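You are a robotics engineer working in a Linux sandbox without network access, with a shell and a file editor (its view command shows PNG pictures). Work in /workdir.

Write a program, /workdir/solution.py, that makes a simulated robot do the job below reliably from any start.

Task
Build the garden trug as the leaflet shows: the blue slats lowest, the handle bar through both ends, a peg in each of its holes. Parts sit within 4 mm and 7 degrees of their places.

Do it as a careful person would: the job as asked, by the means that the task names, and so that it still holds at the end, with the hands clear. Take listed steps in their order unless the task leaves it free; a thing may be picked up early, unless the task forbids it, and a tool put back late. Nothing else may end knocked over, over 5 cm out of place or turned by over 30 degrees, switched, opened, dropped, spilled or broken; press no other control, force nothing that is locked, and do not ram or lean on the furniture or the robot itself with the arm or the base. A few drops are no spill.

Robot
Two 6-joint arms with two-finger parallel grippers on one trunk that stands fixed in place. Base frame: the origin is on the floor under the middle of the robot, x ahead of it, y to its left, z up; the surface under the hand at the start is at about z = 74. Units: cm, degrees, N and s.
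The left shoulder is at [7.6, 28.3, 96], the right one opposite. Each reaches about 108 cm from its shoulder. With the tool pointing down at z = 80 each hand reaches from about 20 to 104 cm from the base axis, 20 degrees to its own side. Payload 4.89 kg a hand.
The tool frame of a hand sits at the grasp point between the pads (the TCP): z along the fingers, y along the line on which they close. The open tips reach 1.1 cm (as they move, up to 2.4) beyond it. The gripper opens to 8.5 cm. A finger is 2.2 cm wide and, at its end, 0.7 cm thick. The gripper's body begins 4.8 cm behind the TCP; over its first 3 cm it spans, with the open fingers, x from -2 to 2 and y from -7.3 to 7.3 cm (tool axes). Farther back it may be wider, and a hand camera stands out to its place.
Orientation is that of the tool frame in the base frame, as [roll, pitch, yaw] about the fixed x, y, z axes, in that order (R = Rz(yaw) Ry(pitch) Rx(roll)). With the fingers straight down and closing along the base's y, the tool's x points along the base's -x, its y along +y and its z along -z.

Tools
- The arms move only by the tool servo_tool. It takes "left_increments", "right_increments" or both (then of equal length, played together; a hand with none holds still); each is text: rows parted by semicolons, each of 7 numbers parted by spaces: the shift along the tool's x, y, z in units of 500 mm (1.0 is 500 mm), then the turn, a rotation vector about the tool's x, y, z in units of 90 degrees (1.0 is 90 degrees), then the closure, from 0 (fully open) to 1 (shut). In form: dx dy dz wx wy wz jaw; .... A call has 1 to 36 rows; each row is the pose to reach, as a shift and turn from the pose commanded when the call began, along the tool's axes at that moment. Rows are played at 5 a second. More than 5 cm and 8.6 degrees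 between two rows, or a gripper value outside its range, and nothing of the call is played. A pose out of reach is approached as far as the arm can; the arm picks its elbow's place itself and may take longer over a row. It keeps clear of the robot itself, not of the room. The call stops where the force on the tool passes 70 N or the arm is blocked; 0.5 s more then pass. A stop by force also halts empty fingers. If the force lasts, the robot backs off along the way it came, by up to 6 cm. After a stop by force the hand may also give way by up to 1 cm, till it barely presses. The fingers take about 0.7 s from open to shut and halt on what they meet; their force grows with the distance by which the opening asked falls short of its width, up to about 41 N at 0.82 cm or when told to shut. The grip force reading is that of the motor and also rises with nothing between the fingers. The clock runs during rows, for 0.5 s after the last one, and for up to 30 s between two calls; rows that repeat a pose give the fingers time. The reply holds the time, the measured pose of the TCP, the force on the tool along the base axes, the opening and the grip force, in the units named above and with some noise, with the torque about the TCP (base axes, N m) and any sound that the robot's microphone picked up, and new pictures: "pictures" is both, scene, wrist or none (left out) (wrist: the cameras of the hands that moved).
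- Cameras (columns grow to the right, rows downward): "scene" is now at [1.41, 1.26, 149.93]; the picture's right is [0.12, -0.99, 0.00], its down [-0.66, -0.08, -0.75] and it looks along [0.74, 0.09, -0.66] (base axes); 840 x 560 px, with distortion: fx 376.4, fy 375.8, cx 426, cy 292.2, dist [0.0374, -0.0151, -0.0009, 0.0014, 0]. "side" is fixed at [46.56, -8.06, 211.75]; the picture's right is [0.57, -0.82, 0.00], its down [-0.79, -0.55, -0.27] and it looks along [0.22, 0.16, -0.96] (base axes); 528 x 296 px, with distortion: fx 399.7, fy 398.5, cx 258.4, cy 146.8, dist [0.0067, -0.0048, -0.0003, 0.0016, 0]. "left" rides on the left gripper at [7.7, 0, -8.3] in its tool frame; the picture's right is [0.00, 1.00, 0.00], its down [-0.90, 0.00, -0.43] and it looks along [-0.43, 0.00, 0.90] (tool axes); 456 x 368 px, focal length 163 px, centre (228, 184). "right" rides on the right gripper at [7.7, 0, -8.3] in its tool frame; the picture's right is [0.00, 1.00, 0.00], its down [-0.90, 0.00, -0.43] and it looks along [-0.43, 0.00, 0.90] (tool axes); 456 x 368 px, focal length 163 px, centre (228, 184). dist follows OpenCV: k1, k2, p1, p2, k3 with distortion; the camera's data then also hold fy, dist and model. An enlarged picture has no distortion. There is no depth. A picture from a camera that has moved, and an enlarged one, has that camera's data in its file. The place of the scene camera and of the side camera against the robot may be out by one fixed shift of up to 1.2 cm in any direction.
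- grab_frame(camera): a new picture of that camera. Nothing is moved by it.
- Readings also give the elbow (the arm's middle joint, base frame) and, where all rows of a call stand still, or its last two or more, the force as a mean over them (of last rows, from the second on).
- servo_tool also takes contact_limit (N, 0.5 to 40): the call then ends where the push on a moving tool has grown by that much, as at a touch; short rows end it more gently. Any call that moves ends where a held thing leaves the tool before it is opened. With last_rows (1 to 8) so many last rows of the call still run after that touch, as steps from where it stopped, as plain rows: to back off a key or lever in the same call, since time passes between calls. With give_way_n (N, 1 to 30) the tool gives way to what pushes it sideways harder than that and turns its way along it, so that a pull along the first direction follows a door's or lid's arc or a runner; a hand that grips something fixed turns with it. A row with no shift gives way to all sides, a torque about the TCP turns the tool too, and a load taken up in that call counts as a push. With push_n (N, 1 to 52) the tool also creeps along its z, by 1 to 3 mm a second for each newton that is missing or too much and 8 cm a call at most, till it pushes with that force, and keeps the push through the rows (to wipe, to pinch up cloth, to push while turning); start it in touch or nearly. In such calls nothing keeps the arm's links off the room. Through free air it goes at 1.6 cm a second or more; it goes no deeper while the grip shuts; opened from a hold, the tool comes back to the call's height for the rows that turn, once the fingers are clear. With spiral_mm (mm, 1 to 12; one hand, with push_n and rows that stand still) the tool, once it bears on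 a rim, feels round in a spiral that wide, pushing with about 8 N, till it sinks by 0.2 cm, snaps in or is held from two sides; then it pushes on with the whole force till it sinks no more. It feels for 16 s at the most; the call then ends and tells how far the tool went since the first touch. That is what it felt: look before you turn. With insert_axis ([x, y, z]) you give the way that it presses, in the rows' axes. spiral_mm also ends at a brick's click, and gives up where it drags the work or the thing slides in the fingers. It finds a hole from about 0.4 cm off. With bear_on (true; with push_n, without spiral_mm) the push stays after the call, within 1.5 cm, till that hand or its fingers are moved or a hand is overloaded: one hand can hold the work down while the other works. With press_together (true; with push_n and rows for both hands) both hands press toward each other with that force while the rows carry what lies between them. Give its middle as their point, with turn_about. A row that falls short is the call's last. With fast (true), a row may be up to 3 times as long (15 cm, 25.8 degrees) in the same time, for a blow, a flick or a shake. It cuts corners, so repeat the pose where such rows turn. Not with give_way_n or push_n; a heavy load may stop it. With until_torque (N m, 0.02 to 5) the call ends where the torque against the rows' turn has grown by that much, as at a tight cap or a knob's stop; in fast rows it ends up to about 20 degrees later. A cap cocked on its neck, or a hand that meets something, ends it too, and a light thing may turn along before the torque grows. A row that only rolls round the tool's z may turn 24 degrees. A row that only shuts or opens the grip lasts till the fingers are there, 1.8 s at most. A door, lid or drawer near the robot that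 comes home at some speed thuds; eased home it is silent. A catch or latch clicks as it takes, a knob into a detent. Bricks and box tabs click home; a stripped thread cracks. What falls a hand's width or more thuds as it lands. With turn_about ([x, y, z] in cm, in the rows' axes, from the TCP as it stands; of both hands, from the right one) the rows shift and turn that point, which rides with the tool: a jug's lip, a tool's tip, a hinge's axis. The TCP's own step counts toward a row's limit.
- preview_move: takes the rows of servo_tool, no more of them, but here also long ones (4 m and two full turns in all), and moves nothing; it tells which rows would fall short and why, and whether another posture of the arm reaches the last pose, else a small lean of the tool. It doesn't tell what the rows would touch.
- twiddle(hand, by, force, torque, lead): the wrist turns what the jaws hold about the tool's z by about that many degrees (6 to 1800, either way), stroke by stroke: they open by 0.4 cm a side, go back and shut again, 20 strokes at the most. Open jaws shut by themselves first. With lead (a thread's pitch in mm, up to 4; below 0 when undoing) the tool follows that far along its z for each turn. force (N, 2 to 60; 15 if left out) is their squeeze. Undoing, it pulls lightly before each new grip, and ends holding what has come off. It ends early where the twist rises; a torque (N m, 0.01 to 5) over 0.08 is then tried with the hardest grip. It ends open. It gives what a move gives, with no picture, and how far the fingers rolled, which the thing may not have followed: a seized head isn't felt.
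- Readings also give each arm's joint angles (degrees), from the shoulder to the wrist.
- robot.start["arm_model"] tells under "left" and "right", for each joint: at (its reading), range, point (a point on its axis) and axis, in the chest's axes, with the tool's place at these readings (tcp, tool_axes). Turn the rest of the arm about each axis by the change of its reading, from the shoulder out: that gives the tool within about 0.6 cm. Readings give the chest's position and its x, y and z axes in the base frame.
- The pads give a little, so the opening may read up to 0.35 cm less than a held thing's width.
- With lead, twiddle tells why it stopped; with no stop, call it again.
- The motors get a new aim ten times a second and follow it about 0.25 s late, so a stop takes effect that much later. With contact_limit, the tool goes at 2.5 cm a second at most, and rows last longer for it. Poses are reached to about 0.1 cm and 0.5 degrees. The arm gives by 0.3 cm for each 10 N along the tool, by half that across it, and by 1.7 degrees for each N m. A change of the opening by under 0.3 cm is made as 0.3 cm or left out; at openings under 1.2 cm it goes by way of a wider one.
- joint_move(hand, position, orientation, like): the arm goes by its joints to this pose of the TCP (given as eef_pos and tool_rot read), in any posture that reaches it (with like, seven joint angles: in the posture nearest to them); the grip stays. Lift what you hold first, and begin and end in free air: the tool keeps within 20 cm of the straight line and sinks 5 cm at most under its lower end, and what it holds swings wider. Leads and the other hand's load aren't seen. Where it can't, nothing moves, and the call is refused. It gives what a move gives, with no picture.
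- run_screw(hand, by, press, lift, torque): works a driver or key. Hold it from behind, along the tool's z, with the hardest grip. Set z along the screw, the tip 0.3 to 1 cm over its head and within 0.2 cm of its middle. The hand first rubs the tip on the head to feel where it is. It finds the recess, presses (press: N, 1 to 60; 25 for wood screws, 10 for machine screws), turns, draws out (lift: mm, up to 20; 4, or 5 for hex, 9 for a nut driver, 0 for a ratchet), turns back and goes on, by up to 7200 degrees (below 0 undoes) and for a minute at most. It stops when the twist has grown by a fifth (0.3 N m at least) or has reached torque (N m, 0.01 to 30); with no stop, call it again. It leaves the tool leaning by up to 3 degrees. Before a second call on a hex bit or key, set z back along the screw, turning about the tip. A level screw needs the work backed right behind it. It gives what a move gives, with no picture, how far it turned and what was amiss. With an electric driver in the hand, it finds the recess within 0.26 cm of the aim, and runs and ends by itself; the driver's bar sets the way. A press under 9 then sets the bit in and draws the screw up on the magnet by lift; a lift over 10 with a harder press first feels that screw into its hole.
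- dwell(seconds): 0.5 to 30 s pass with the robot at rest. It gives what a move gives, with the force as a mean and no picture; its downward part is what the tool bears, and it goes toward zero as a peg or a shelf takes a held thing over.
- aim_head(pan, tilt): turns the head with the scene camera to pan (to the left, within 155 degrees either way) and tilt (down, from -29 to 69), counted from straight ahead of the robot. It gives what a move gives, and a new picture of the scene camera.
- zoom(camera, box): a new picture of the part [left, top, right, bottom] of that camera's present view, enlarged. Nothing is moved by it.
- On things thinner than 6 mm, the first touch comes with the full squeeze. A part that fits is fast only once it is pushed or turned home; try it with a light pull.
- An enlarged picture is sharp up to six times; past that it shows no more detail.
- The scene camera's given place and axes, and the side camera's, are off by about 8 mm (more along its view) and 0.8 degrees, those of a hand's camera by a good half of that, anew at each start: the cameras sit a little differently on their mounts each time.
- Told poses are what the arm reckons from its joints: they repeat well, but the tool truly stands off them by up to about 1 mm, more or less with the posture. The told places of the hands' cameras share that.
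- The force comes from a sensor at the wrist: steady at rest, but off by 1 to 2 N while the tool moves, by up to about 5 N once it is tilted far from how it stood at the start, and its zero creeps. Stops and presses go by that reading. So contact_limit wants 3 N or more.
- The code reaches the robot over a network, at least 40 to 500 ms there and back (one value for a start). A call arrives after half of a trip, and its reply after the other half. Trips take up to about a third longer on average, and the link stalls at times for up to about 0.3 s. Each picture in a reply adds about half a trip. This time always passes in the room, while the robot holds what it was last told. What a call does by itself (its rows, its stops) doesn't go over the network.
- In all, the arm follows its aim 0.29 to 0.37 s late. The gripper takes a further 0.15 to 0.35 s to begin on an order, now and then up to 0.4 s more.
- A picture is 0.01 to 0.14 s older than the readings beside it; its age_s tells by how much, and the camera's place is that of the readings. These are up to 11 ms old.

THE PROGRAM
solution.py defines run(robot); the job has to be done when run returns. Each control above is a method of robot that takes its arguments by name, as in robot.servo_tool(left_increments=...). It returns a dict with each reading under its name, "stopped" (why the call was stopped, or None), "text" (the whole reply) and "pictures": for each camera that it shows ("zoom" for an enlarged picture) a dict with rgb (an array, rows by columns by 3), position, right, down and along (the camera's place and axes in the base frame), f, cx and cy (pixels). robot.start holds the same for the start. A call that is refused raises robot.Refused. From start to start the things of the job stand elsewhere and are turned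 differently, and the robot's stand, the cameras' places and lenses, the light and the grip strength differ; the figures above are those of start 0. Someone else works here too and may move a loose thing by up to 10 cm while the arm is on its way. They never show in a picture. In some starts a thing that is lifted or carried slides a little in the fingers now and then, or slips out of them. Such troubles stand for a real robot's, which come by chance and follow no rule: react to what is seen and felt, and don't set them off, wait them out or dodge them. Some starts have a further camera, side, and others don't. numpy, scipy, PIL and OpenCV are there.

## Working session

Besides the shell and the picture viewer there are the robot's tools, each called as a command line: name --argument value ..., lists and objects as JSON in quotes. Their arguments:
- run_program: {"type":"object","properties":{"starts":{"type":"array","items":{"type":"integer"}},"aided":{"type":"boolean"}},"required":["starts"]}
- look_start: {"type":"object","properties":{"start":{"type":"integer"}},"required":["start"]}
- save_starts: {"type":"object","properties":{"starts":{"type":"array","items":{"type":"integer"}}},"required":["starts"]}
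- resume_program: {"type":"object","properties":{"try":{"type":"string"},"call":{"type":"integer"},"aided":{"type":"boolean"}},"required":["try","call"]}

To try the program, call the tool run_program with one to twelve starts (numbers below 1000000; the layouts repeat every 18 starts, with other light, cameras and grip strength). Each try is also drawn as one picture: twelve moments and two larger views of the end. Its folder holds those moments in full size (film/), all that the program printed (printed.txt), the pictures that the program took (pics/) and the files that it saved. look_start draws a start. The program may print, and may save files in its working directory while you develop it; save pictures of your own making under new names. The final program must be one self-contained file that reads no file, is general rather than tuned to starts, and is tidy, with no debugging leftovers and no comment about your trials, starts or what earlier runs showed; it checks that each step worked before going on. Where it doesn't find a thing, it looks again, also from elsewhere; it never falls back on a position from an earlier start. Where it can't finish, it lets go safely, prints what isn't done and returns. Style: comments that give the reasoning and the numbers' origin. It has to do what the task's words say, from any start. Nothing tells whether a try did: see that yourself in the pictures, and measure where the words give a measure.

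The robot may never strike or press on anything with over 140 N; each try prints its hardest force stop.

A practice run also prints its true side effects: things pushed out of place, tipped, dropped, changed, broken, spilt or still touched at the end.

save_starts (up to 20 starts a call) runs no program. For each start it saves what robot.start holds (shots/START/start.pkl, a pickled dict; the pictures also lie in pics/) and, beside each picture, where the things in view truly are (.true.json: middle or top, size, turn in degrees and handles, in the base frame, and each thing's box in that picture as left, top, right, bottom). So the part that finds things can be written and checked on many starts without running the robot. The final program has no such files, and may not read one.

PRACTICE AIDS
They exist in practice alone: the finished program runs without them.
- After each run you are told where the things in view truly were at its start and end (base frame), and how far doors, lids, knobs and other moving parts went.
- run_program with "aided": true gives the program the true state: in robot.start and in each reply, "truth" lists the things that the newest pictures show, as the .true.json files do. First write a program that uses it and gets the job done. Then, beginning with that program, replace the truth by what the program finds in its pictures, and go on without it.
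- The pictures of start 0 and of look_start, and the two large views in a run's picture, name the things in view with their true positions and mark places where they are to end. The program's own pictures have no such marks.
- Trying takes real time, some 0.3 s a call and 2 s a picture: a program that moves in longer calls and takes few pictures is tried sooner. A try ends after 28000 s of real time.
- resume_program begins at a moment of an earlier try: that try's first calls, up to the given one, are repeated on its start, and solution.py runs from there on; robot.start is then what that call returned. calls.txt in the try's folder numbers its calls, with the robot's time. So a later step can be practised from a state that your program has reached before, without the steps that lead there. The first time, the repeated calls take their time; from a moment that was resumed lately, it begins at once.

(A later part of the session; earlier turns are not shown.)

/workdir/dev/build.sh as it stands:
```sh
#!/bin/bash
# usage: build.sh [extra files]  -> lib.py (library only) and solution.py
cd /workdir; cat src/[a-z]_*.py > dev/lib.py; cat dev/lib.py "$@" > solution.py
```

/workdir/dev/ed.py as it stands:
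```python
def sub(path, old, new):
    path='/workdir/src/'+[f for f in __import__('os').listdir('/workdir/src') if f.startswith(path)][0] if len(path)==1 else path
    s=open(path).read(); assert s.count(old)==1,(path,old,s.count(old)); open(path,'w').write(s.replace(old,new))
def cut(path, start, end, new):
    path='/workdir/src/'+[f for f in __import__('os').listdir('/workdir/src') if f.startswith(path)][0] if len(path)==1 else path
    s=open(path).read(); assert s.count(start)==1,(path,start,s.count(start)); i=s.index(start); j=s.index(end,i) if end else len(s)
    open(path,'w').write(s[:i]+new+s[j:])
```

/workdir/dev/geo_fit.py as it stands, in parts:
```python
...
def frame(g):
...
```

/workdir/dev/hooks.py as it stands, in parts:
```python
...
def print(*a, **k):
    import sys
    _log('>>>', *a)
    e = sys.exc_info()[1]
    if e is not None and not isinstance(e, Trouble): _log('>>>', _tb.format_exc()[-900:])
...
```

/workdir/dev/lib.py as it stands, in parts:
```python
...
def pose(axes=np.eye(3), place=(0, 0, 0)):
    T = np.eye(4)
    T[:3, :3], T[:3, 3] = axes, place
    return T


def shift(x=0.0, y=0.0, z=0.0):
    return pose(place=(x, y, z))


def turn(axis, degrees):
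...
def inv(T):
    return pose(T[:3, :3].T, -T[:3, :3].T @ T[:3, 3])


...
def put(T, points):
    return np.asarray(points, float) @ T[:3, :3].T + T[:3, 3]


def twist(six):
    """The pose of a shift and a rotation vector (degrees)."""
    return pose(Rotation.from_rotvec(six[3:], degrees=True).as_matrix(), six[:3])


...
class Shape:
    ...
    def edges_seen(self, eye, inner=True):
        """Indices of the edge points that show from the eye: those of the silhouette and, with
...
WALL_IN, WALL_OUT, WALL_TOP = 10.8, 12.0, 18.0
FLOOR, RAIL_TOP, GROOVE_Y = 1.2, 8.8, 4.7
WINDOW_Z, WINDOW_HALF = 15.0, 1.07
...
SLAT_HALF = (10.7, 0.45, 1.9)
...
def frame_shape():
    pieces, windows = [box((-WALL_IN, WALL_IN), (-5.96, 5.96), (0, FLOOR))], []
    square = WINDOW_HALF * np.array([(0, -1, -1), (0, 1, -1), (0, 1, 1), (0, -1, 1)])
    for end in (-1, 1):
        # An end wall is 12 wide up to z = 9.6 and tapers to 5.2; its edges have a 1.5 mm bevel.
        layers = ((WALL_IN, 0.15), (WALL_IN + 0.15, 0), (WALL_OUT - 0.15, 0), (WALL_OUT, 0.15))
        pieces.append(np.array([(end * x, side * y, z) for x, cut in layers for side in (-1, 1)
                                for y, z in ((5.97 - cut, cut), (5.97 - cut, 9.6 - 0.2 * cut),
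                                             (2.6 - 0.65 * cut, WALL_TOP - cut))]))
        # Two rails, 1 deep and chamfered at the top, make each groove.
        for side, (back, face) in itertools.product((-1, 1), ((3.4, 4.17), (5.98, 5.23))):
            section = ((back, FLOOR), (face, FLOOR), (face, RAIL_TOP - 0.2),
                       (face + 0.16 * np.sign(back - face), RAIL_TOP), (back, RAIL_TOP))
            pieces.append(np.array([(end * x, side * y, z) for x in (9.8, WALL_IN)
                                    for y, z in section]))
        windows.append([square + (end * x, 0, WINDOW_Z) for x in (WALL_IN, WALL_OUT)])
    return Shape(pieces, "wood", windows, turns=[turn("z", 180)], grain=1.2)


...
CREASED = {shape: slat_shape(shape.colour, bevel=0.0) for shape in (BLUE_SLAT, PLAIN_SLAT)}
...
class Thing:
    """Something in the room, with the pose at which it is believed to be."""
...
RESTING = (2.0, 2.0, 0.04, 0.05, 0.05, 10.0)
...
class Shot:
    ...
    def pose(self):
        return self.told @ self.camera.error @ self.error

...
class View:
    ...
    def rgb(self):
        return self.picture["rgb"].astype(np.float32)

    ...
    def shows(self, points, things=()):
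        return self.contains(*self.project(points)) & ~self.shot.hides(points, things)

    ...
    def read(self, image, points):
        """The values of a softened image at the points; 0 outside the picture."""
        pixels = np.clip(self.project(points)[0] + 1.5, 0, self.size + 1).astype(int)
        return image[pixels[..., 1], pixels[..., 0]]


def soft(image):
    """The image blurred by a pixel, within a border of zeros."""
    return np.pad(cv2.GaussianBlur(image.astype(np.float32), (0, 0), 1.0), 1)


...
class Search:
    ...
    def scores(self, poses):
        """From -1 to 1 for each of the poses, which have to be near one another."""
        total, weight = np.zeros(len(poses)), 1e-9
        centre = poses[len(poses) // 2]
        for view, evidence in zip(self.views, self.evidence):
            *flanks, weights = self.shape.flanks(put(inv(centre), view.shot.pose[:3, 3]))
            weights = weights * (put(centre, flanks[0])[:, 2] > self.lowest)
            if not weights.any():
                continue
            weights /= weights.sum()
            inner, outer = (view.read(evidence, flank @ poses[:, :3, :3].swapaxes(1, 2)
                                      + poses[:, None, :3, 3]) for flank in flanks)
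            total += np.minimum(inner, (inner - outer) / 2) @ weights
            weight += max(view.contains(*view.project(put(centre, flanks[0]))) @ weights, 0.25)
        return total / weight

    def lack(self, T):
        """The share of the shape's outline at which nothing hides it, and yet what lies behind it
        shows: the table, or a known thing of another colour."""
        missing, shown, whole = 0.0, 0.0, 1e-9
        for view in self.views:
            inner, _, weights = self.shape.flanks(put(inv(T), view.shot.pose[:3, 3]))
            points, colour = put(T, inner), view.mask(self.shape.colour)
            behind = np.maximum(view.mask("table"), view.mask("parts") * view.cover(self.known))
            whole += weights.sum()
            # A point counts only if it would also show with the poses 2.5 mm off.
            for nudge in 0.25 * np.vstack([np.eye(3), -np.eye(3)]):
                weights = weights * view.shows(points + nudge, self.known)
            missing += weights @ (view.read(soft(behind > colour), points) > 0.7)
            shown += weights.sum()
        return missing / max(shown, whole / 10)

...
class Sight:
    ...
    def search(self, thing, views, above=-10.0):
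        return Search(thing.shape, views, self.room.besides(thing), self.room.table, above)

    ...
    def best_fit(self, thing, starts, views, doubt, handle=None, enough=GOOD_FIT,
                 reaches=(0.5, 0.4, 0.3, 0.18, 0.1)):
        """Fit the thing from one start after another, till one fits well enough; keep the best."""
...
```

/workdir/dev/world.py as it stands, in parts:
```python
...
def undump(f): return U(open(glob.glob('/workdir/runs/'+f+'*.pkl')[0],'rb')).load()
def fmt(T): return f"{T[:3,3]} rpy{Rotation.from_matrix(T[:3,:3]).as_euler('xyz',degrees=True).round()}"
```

```bash
cd /workdir; python3 - <<'EOF'
import cv2,numpy as np
a=[cv2.imread(f'runs/033_start{s}/{n}_recognise.jpg') for s,n in ((7,'o035'),(5,'o045'))]
w=max(i.shape[1] for i in a)
cv2.imwrite('tmp/a.jpg',np.vstack([np.pad(i,((0,0),(0,w-i.shape[1]),(0,0))) for i in a]))
EOF
sed -n 331,453p src/c_vision.py
```

```text
def find_edges(view, thing, others, reach):
    """Look across each visible edge of the thing, within reach (cm), for a step in colour.

    Returns how many edge points show and, for those with a step: the point in the thing's
    frame, the step's pixel, the edge's normal in the picture and the scatter to expect.
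    """
    shape, eye = thing.shape, put(inv(thing.pose), view.shot.pose[:3, 3])
    # Inner edges lie close together and look alike: they are only of use in the fine stages.
    index = shape.edges_seen(eye, inner=reach < 0.25)
    outward = shape.face_a[index] + shape.face_b[index]
    shown = view.shows(put(thing.pose, shape.points[index] + 0.03 * outward), others)
    index, outward = index[shown], outward[shown]
    points = shape.points[index]
    pixels, depth = view.project(put(thing.pose, points))
    along = view.project(put(thing.pose, points + 0.01 * shape.along[index]))[0] - pixels
    # An edge seen end on has no direction in the picture.
    keep = norm(along) > 0.003 * view.f / depth
    index, outward, points, pixels, depth, along = (
        a[keep] for a in (index, outward, points, pixels, depth, unit(along)))
    if len(index) < 3:
        return 0, None
    normal = np.c_[-along[:, 1], along[:, 0]]
    pointing = dot(view.project(put(thing.pose, points + 0.01 * outward))[0] - pixels, normal)
    normal[pointing < 0] *= -1
    scale = view.f / depth
    radius = np.clip(reach * scale, 1.6, 40)[:, None]
    offsets = np.arange(-2 * int(radius.max()) - 8, 2 * int(radius.max()) + 9) / 2

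    def profile(image, sideways=0):
        spots = (pixels + sideways * along)[:, None] + normal[:, None] * offsets[:, None]
        return cv2.remap(image, spots.astype(np.float32), None, cv2.INTER_LINEAR,
                         borderMode=cv2.BORDER_REPLICATE)

    colours = np.mean([profile(view.rgb, sideways) for sideways in (-2, -1, 0, 1, 2)], axis=0)
    slope = 2 * norm(gaussian_filter1d(colours, 1.6, axis=1, order=1))
    peak = (slope >= np.roll(slope, 1, 1)) & (slope > np.roll(slope, -1, 1)) & (slope > 4)
    # On an outline, favour the step at which the thing's own colour ends.
    own = profile(view.mask(shape.colour))
    ending = np.roll(own, 4, 1) - np.roll(own, -4, 1)
    sight = eye - points
    outline = dot(sight, shape.face_a[index]) * dot(sight, shape.face_b[index]) < 0
    merit = (np.sqrt(slope) * peak * (abs(offsets) <= radius) * np.exp(-(offsets / radius) ** 2)
             * np.where(outline[:, None], 2.5 ** ending, 1))
    rows = np.flatnonzero(merit.max(1) > 0)
    best = merit.argmax(1)[rows]
    a, b, c = (slope[rows, best + k] for k in (-1, 0, 1))
    found = offsets[best] + 0.25 * (a - c) / np.minimum(a - 2 * b + c, -1e-6)
    # Half a pixel of noise, and 0.25 mm by which the sawn edges stray from the model.
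    return len(index), (points[rows], pixels[rows] + normal[rows] * found[:, None], normal[rows],
                        np.hypot(0.5, 0.025 * scale[rows]))


class Unknown:
    """A pose that a fit may change: an attribute of its owner, with a doubt about each of its
    six freedoms. These are taken about the handle, a frame that rides with the pose."""

    def __init__(self, owner, attribute, doubt, handle=None, expected=None):
        self.owner, self.attribute, self.doubt = owner, attribute, np.array(doubt, float)
        self.handle = np.eye(4) if handle is None else inv(self.value) @ handle
        self.expected = (self.value if expected is None else expected) @ self.handle

    @property
    def value(self):
        return getattr(self.owner, self.attribute)

    def offset(self):
        return between(self.expected, self.value @ self.handle)

    def change(self, six):
        moved = self.value @ self.handle @ twist(six) @ inv(self.handle)
        setattr(self.owner, self.attribute, rigid(moved))


def loose(thing, doubt=RESTING, handle=None):
    """The thing's pose as an unknown; without a handle, about its middle along the base axes."""
    return Unknown(thing, "pose", doubt, shift(*thing.middle) if handle is None else handle)


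def fit(views, things, unknowns, others, reaches=(0.5, 0.3, 0.18, 0.1)):
    """Change the unknowns (poses of things, errors of cameras and shots) until the things'
    edges lie on those in the views: robust Gauss-Newton steps, with a shrinking search.

    Returns for each thing the share of its visible edge points that found their edge.
    """
    slots = {id(u.owner): (u, slice(6 * k, 6 * k + 6)) for k, u in enumerate(unknowns)}
    prior = np.concatenate([u.doubt for u in unknowns]) ** -2
    for reach in reaches:
        shown, matches = {thing: 0 for thing in things}, []
        for view, thing in itertools.product(views, things):
            rest = [other for other in dict.fromkeys((*things, *others)) if other is not thing]
            count, match = find_edges(view, thing, rest, reach)
            shown[thing] += count
            if match:
                matches.append((view, thing, *match))
        for _ in range(3):
            curvature = np.diag(prior)
            gradient = prior * np.concatenate([u.offset() for u in unknowns])
            hits = {thing: 0 for thing in things}
            for view, thing, points, pixels, normal, scatter in matches:
                world, T = put(thing.pose, points), view.shot.pose
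                seen, depth = view.project(world)
                error = dot(seen - pixels, normal) / scatter
                hits[thing] += np.sum(abs(error) < 2)
                # How the error grows as a point moves, in base axes.
                pull = (np.c_[view.f * normal, -dot(seen - view.centre, normal)] @ T[:3, :3].T
                        / (depth * scatter)[:, None])
                jacobian = np.zeros((len(error), len(prior)))
                for owner, frame, sign in ((thing, thing.pose, 1), (view.shot, T, -1),
                                           (view.shot.camera, T @ inv(view.shot.error), -1)):
                    if id(owner) in slots:
                        unknown, slot = slots[id(owner)]
                        H = frame @ unknown.handle
                        local = pull @ H[:3, :3]
                        jacobian[:, slot] = sign * np.c_[
                            local, np.radians(np.cross(put(inv(H), world), local))]
                # Neighbours on an edge err together: about six count as one measurement.
                weight = 1 / (1 + (error / max(1.0, 10 * reach)) ** 2) / 6
                curvature += jacobian.T @ (jacobian * weight[:, None])
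                gradient += jacobian.T @ (weight * error)
            step = -np.linalg.solve(curvature, gradient)
            for unknown, slot in slots.values():
                unknown.change(step[slot])
    return {thing: hits[thing] / max(shown[thing], 10) for thing in things}
```

View /workdir/tmp/a.jpg

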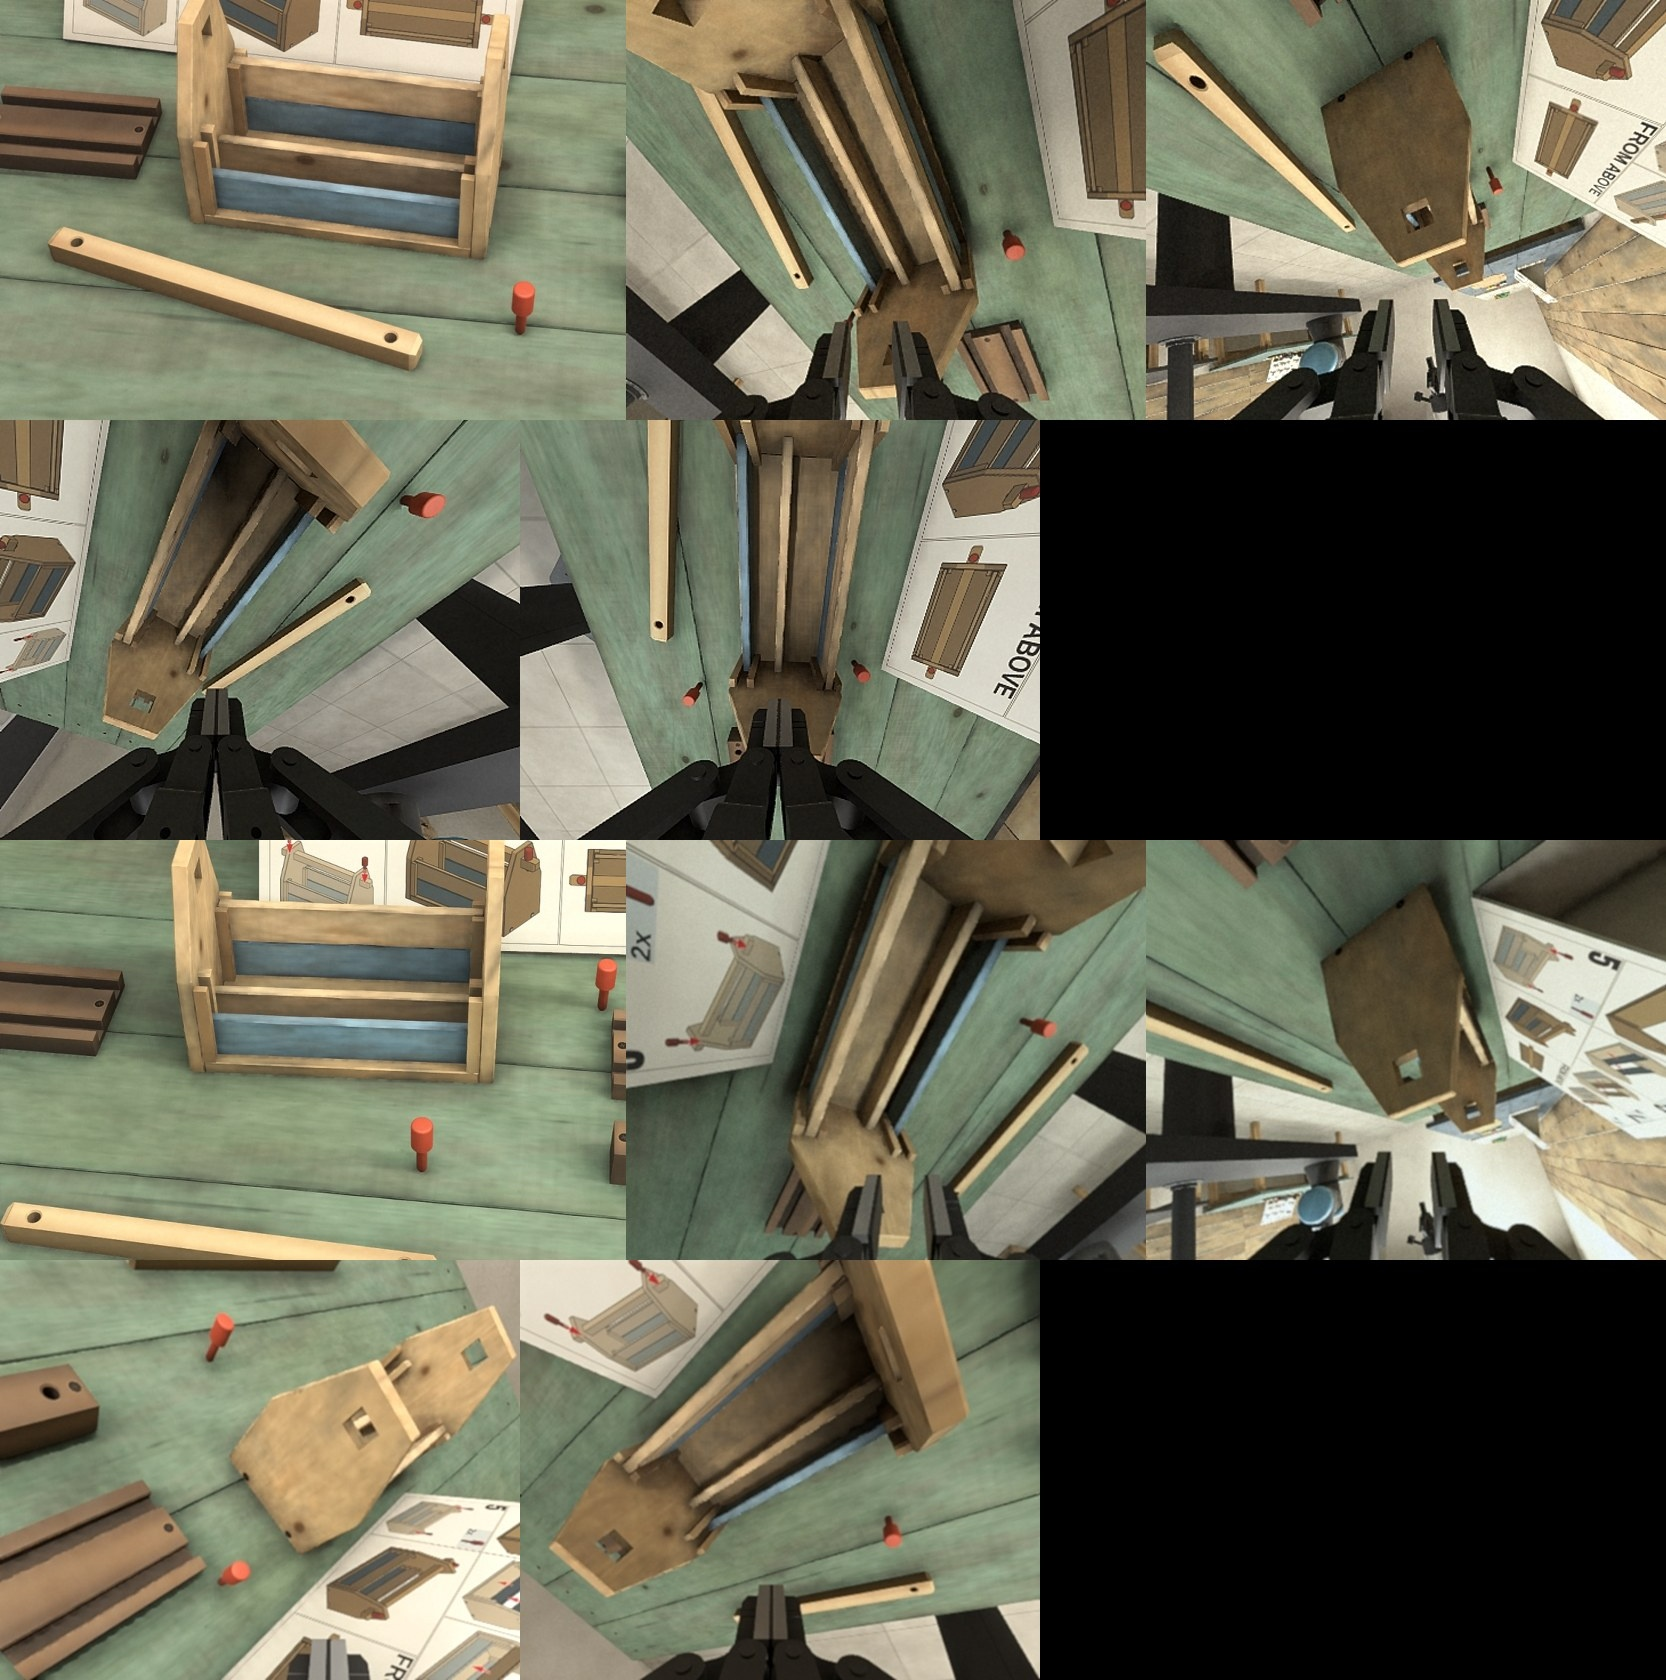

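```bash
cd /workdir/dev; cat > e35.py <<'EOF'
from ed import *
sub('c','''    def lack(self, T):
''','''    def on_floor(self, frame, keep=5):
        """The few poses of a slat on the trug's floor whose edges show best. This goes by the
        brightness alone, as a plain slat has the floor's colour."""
        steps, found = [], []
        for view in self.views:
            light = np.log(cv2.GaussianBlur(view.rgb[..., 1], (0, 0), 1.5) + 10)
            # A change of 4 % a pixel counts as a full edge; the wood's grain has less.
            steps.append(soft(np.minimum(np.hypot(*np.gradient(light)) / 0.04, 1)))
        for roll, y in itertools.product(range(0, 180, 15), np.arange(-3, 3.1, 0.3)):
            _, wide, high = put(turn("x", roll), self.shape.corners).max(0)
            # Its ends lie between the inner rails, which leaves it so many degrees to turn.
            most = int(np.degrees((RAILS_APART / 2 + 0.2 - wide - abs(y)) / SLAT_HALF[0]))
            if most < 0:
                continue
            poses = np.array([frame.pose @ shift(0, y, FLOOR + high) @ turn("z", yaw)
                              @ turn("x", roll) for yaw in range(-most, most + 1)])
            seen = []
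            for view, image in zip(self.views, steps):
                index = self.shape.edges_seen(put(inv(poses[most]), view.shot.pose[:3, 3]))
                points = self.shape.points[index[::5]]
                points = points[view.shows(put(poses[most], 1.02 * points), self.known)]
                seen.append(view.read(image, put_all(poses, points)))
            scores = np.hstack(seen).sum(1) / (np.hstack(seen).shape[1] + 20)
            found.append((scores.max(), poses[scores.argmax()]))
        return [T for _, T in sorted(found, key=lambda entry: -entry[0])[:keep]]

    def lack(self, T):
''')
sub('c','''            inner, outer = (view.read(evidence, flank @ poses[:, :3, :3].swapaxes(1, 2)
                                      + poses[:, None, :3, 3]) for flank in flanks)
''','''            inner, outer = (view.read(evidence, put_all(poses, flank)) for flank in flanks)
''')
sub('a','''def twist(six):''','''def put_all(poses, points):
    return points @ poses[:, :3, :3].swapaxes(1, 2) + poses[:, None, :3, 3]


def twist(six):''')
sub('a','FLOOR, RAIL_TOP, GROOVE_Y = 1.2, 8.8, 4.7','FLOOR, RAIL_TOP, RAILS_APART, GROOVE_Y = 1.2, 8.8, 6.8, 4.7')
sub('a','''        for side, (back, face) in itertools.product((-1, 1), ((3.4, 4.17), (5.98, 5.23))):
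''','''        rails = (RAILS_APART / 2, 4.17), (5.98, 5.23)
        for side, (back, face) in itertools.product((-1, 1), rails):
''')
EOF
python3 e35.py; ./build.sh; cat > t_floor.py <<'EOF'
from world import *
np.set_printoptions(precision=2,suppress=True,linewidth=180)
for f in sys.argv[1:]:
    d=undump(f);job=d['job'];views=d['views'];s=job.sight;part=d['part']
    print(f,d['spot'])
    for shape in (part.shape,CREASED[part.shape]):
        m=Thing('m',shape,None);se=s.search(m,views);t=time.time();P=se.on_floor(s.frame);print('  ',round(time.time()-t,1))
        for T in P:
            part.pose=T;r=s.best_fit(part,[T],views,RESTING,None,0.9,(0.3,0.3,0.18,0.1))
            print('    ',fmt(inv(s.frame.pose)@T),round(r,2),fmt(inv(s.frame.pose)@part.pose),round(se.scores(part.pose[None])[0],2))
EOF
(python3 t_floor.py 033_start3/d0137 033_start5/d0196 033_start7/d0175 033_start8/d0168 > ../tmp/p1.txt 2>&1 &); python3 t_floor.py 032_start14/d0311_rec 021_start16/d0448 020_start1/d0274_rec 033_start7/d0198; sleep 5; cat ../tmp/p1.txt
```

```text
032_start14/d0311_rec [89.64 21.45]
   1.5
     [ 0.   -0.9   2.09] rpy[105.   0.   0.] 0.84 [-0.19 -0.95  2.  ] rpy[105.  -0.   0.] 0.0
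     [ 0.   -0.9   1.63] rpy[90.  0.  0.] 0.85 [-0.05 -0.94  1.65] rpy[90. -0.  0.] 0.0
     [ 0.   -0.9   2.48] rpy[60.  0.  0.] 0.64 [ 0.01 -0.98  2.53] rpy[60. -0. -0.] 0.0
     [ 0.   -0.9   2.09] rpy[75.  0.  1.] 0.6 [-0.16 -0.85  2.04] rpy[75. -0.  1.] 0.0
     [ 0.   -1.2   2.09] rpy[105.   0.   1.] 0.85 [-0.21 -0.95  2.01] rpy[105.  -0.   0.] 0.0
   1.6
     [ 0.   -0.9   1.63] rpy[90.  0.  0.] 0.85 [-0.05 -0.94  1.65] rpy[90. -0.  0.] 0.0
     [ 0.   -0.9   2.52] rpy[60.  0.  0.] 0.65 [ 0.   -0.97  2.55] rpy[60. -0. -0.] 0.0
     [ 0.   -0.9   2.11] rpy[105.   0.   0.] 0.84 [-0.19 -0.94  2.01] rpy[105.  -0.   0.] 0.0
     [ 0.   -0.9   2.85] rpy[45.  0.  0.] 0.71 [-0.04 -0.79  2.82] rpy[45. -0. -0.] 0.0
     [ 0.   -0.9   2.11] rpy[75.  0.  1.] 0.6 [-0.17 -0.84  2.05] rpy[75. -0.  1.] 0.0
021_start16/d0448 (np.float64(91.06671428170313), np.float64(15.491812323957184))
   1.6
     [0.   0.6  2.09] rpy[105.   0.  -2.] 0.74 [-0.01  0.72  2.11] rpy[105.   0.  -2.] 0.0
     [0.   0.6  1.63] rpy[90.  0. -2.] 0.94 [0.01 0.63 1.57] rpy[90. -0. -2.] 0.0
     [-0.    0.6   2.48] rpy[120.  -0.  -2.] 0.7 [0.01 0.65 2.58] rpy[120.   0.  -2.] 0.0
     [0.   0.9  2.09] rpy[105.   0.  -1.] 0.73 [-0.03  0.74  2.13] rpy[105.   0.  -2.] 0.0
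     [0.   0.9  1.63] rpy[90.  0. -1.] 0.79 [0.03 0.69 1.62] rpy[90. -0. -2.] 0.0
   1.6
     [-0.    0.9   2.11] rpy[105.   0.  -2.] 0.73 [-0.03  0.74  2.13] rpy[105.   0.  -2.] 0.0
     [0.   0.6  1.63] rpy[90.  0. -2.] 0.94 [0.01 0.63 1.57] rpy[90. -0. -2.] 0.0
     [0.   0.6  2.11] rpy[105.   0.  -2.] 0.74 [-0.01  0.73  2.12] rpy[105.   0.  -2.] 0.0
     [0.   0.9  1.63] rpy[90.  0. -2.] 0.81 [0.03 0.7  1.64] rpy[90. -0. -2.] 0.0
     [-0.    0.6   2.52] rpy[120.  -0.  -2.] 0.7 [0.01 0.65 2.59] rpy[120.   0.  -2.] 0.0
020_start1/d0274_rec (np.float64(91.07311550374986), np.float64(-7.252082490078962))
   1.5
     [0.   2.7  3.13] rpy[15.  0.  0.] 0.36 [0.06 2.7  3.11] rpy[15.  0. -0.] 0.0
     [0.   2.4  3.13] rpy[15.  0.  1.] 0.5 [0.36 2.42 3.13] rpy[15. -0.  2.] 0.0
     [0.  2.7 3.1] rpy[0. 0. 2.] 0.6 [0.33 2.54 3.1 ] rpy[-0.  0.  2.] 0.0
     [0.   2.1  3.13] rpy[15. -0.  3.] 0.43 [-0.01  2.2   3.13] rpy[15.  0.  3.] 0.0
     [0.   1.8  2.79] rpy[45.  0.  1.] 0.5 [-0.43  1.67  2.79] rpy[45.  0.  1.] 0.0
   1.7
     [0.   0.3  3.06] rpy[150.   0.   9.] 0.4 [0.05 0.22 3.06] rpy[150.   0.  10.] 0.0
     [0.   0.9  3.06] rpy[150.   0.   5.] 0.4 [0.38 0.89 3.08] rpy[150.  -0.   7.] 0.0
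     [0.  2.1 3.1] rpy[0. 0. 5.] 0.6 [-0.15  2.23  3.1 ] rpy[0. 0. 4.] 0.0
     [0.   2.4  3.15] rpy[165.   0.   1.] 0.37 [-0.03  2.49  3.15] rpy[165.  -0.   0.] 0.0
     [0.  2.7 3.1] rpy[0. 0. 2.] 0.6 [0.33 2.54 3.1 ] rpy[-0.  0.  2.] 0.0
033_start7/d0198 (np.float64(78.99135050505234), np.float64(-15.505272332241537))
   1.7
     [ 0.   -1.2   2.09] rpy[75.  0. -2.] 1.0 [ 0.01 -0.81  2.09] rpy[75.  0.  0.] 0.0
     [-0.   -0.3   3.13] rpy[15.  0. -4.] 1.0 [0.04 0.27 3.13] rpy[15.  0.  0.] 0.0
     [ 0.   -0.    3.13] rpy[15.  0. -2.] 1.0 [0.01 0.28 3.13] rpy[15.  0.  0.] 0.0
     [ 0.   -0.6   3.13] rpy[15.  0. -6.] 1.0 [0.09 0.27 3.13] rpy[15.  0.  0.] 0.0
     [ 0.   -1.2   2.79] rpy[135.   0.   0.] 0.69 [-0.   -1.17  2.79] rpy[135.  -0.  -1.] 0.0
   1.7
     [ 0.   -0.3   3.06] rpy[30.  0. -3.] 1.0 [0.03 0.35 3.06] rpy[30.  0.  0.] 0.0
     [ 0.   -0.6   3.06] rpy[30.  0. -6.] 1.0 [0.1  0.34 3.06] rpy[30.  0.  0.] 0.0
     [ 0.   -0.3   3.15] rpy[15.  0. -4.] 1.0 [0.04 0.29 3.15] rpy[15.  0.  0.] 0.0
     [ 0.   -0.6   3.15] rpy[165.   0.  -1.] 0.56 [ 0.   -0.46  3.15] rpy[165.   0.   0.] 0.0
     [ 0.   -0.6   3.15] rpy[15.  0. -6.] 1.0 [0.09 0.29 3.15] rpy[15.  0.  0.] 0.0
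033_start3/d0137 [81.78  5.66]
   1.6
     [0.  0.  3.1] rpy[0. 0. 0.] 0.92 [-0.04  0.05  3.09] rpy[-0.  0. -0.] 0.0
     [ 0.   -0.3   3.13] rpy[165.   0.   0.] 0.66 [-0.18 -0.36  3.13] rpy[165.   0.  -0.] 0.0
     [ 0.  -0.3  3.1] rpy[ 0.  0. -4.] 0.49 [-0.   -0.32  3.07] rpy[-0. -0. -3.] 0.0
     [0.   1.5  2.48] rpy[120.   0.  -1.] 0.37 [0.01 1.51 2.46] rpy[120.  -0.  -2.] 0.0
     [0.  0.3 3.1] rpy[ 0.  0. -1.] 0.92 [-0.04  0.05  3.09] rpy[-0.  0. -0.] 0.0
   1.7
     [ 0.   -0.3   3.15] rpy[165.   0.   0.] 0.66 [-0.18 -0.36  3.13] rpy[165.   0.  -0.] 0.0
     [0.  0.  3.1] rpy[0. 0. 0.] 0.92 [-0.04  0.05  3.09] rpy[-0.  0. -0.] 0.0
     [0.   1.5  2.11] rpy[75.  0.  0.] 0.58 [0.02 1.46 2.12] rpy[75. -0. -0.] 0.0
     [0.   1.5  2.85] rpy[45.  0.  0.] 0.47 [0.02 1.22 2.97] rpy[45. -0. -0.] 0.0
     [ 0.   -0.6   3.15] rpy[165.   0.   0.] 0.64 [-0.03 -0.37  3.13] rpy[165.   0.  -0.] 0.0
033_start5/d0196 [77.2  15.84]
   1.5
     [0.   1.2  3.13] rpy[165.   0.   0.] 0.67 [0.03 1.16 3.17] rpy[165.  -0.   0.] 0.0
     [0.   2.7  3.13] rpy[15.  0.  0.] 0.54 [0.1  2.78 3.13] rpy[15.  0.  0.] 0.0
     [0.  1.5 3.1] rpy[0. 0. 1.] 0.8 [-0.17  1.56  3.13] rpy[ 0. -0.  0.] 0.0
     [-0.    2.1   3.13] rpy[165.   0.   0.] 0.49 [0.18 2.05 3.15] rpy[165.  -0.   1.] 0.0
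     [0.   1.5  3.02] rpy[150.   0.   0.] 0.55 [-0.02  1.51  3.16] rpy[150.   0.   0.] 0.0
   1.6
     [0.   1.2  3.15] rpy[165.   0.   0.] 0.67 [0.03 1.16 3.17] rpy[165.  -0.   0.] 0.0
     [0.  1.5 3.1] rpy[0. 0. 0.] 0.8 [-0.17  1.56  3.13] rpy[ 0. -0.  0.] 0.0
     [-0.    1.8   2.85] rpy[45.  0.  0.] 0.63 [-0.07  1.82  2.96] rpy[45. -0.  1.] 0.0
     [0.   2.4  3.06] rpy[30.  0.  0.] 0.51 [-0.01  2.48  2.89] rpy[30. -0. -1.] 0.0
     [0.   1.8  2.11] rpy[75.  0.  0.] 0.57 [0.02 1.94 2.33] rpy[75.  0. -0.] 0.0
033_start7/d0175 [73.1  12.56]
   1.6
     [-0.   0.9  3.1] rpy[0. 0. 0.] 0.83 [-0.05  0.9   3.12] rpy[ 0. -0. -0.] 0.0
     [0.   1.5  2.48] rpy[60.  0. -1.] 0.69 [-0.16  1.71  2.53] rpy[60.  0. -0.] 0.0
     [0.   2.1  2.79] rpy[45.  0.  0.] 0.66 [-0.07  2.01  2.86] rpy[45.  0. -0.] 0.0
     [0.   1.8  2.48] rpy[60.  0.  0.] 0.67 [-0.04  1.72  2.53] rpy[60.  0. -1.] 0.0
     [0.   1.8  2.79] rpy[45. -0. -1.] 0.65 [-0.14  2.    2.85] rpy[45.  0. -0.] 0.0
   1.7
     [0.   1.8  2.52] rpy[60.  0.  0.] 0.68 [-0.04  1.72  2.54] rpy[60.  0. -1.] 0.0
     [0.   1.5  2.52] rpy[60.  0. -1.] 0.68 [-0.1   1.72  2.54] rpy[60.  0. -1.] 0.0
     [0.   0.6  3.15] rpy[15.  0.  0.] 0.57 [0.07 0.47 3.27] rpy[15.  0. -0.] 0.0
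     [-0.   0.9  3.1] rpy[0. 0. 0.] 0.83 [-0.05  0.9   3.12] rpy[ 0. -0. -0.] 0.0
     [0.   1.8  2.85] rpy[45.  0.  0.] 0.68 [-0.13  1.99  2.85] rpy[45. -0. -0.] 0.0
033_start8/d0168 [75.21 13.86]
   1.6
     [0.  0.6 3.1] rpy[0. 0. 0.] 0.87 [0.09 0.64 3.11] rpy[ 0. -0. -0.] 0.0
     [0.   0.3  3.13] rpy[165.   0.   0.] 0.7 [0.02 0.16 3.09] rpy[165.  -0.  -0.] 0.0
     [0.   1.5  2.48] rpy[60.  0.  0.] 0.44 [-0.02  1.46  2.48] rpy[60. -0. -0.] 0.0
     [0.   2.4  3.02] rpy[30.  0.  0.] 0.61 [0.02 2.28 3.25] rpy[30.  0. -0.] 0.0
     [0.   2.1  3.02] rpy[30.  0. -1.] 0.6 [0.02 2.28 3.24] rpy[30. -0. -0.] 0.0
   1.7
     [0.  0.6 3.1] rpy[0. 0. 0.] 0.87 [0.09 0.64 3.11] rpy[ 0. -0. -0.] 0.0
     [0.   0.3  3.15] rpy[165.   0.   0.] 0.7 [0.02 0.17 3.1 ] rpy[165.  -0.  -0.] 0.0
     [0.   2.1  2.85] rpy[45.  0.  0.] 0.44 [-0.01  2.19  2.9 ] rpy[45. -0.  1.] 0.0
     [0.   1.5  2.52] rpy[60.  0.  0.] 0.43 [-0.02  1.48  2.5 ] rpy[60. -0. -0.] 0.0
     [0.   1.8  2.85] rpy[45.  0.  0.] 0.47 [0.02 1.97 3.  ] rpy[45. -0. -0.] 0.0
```

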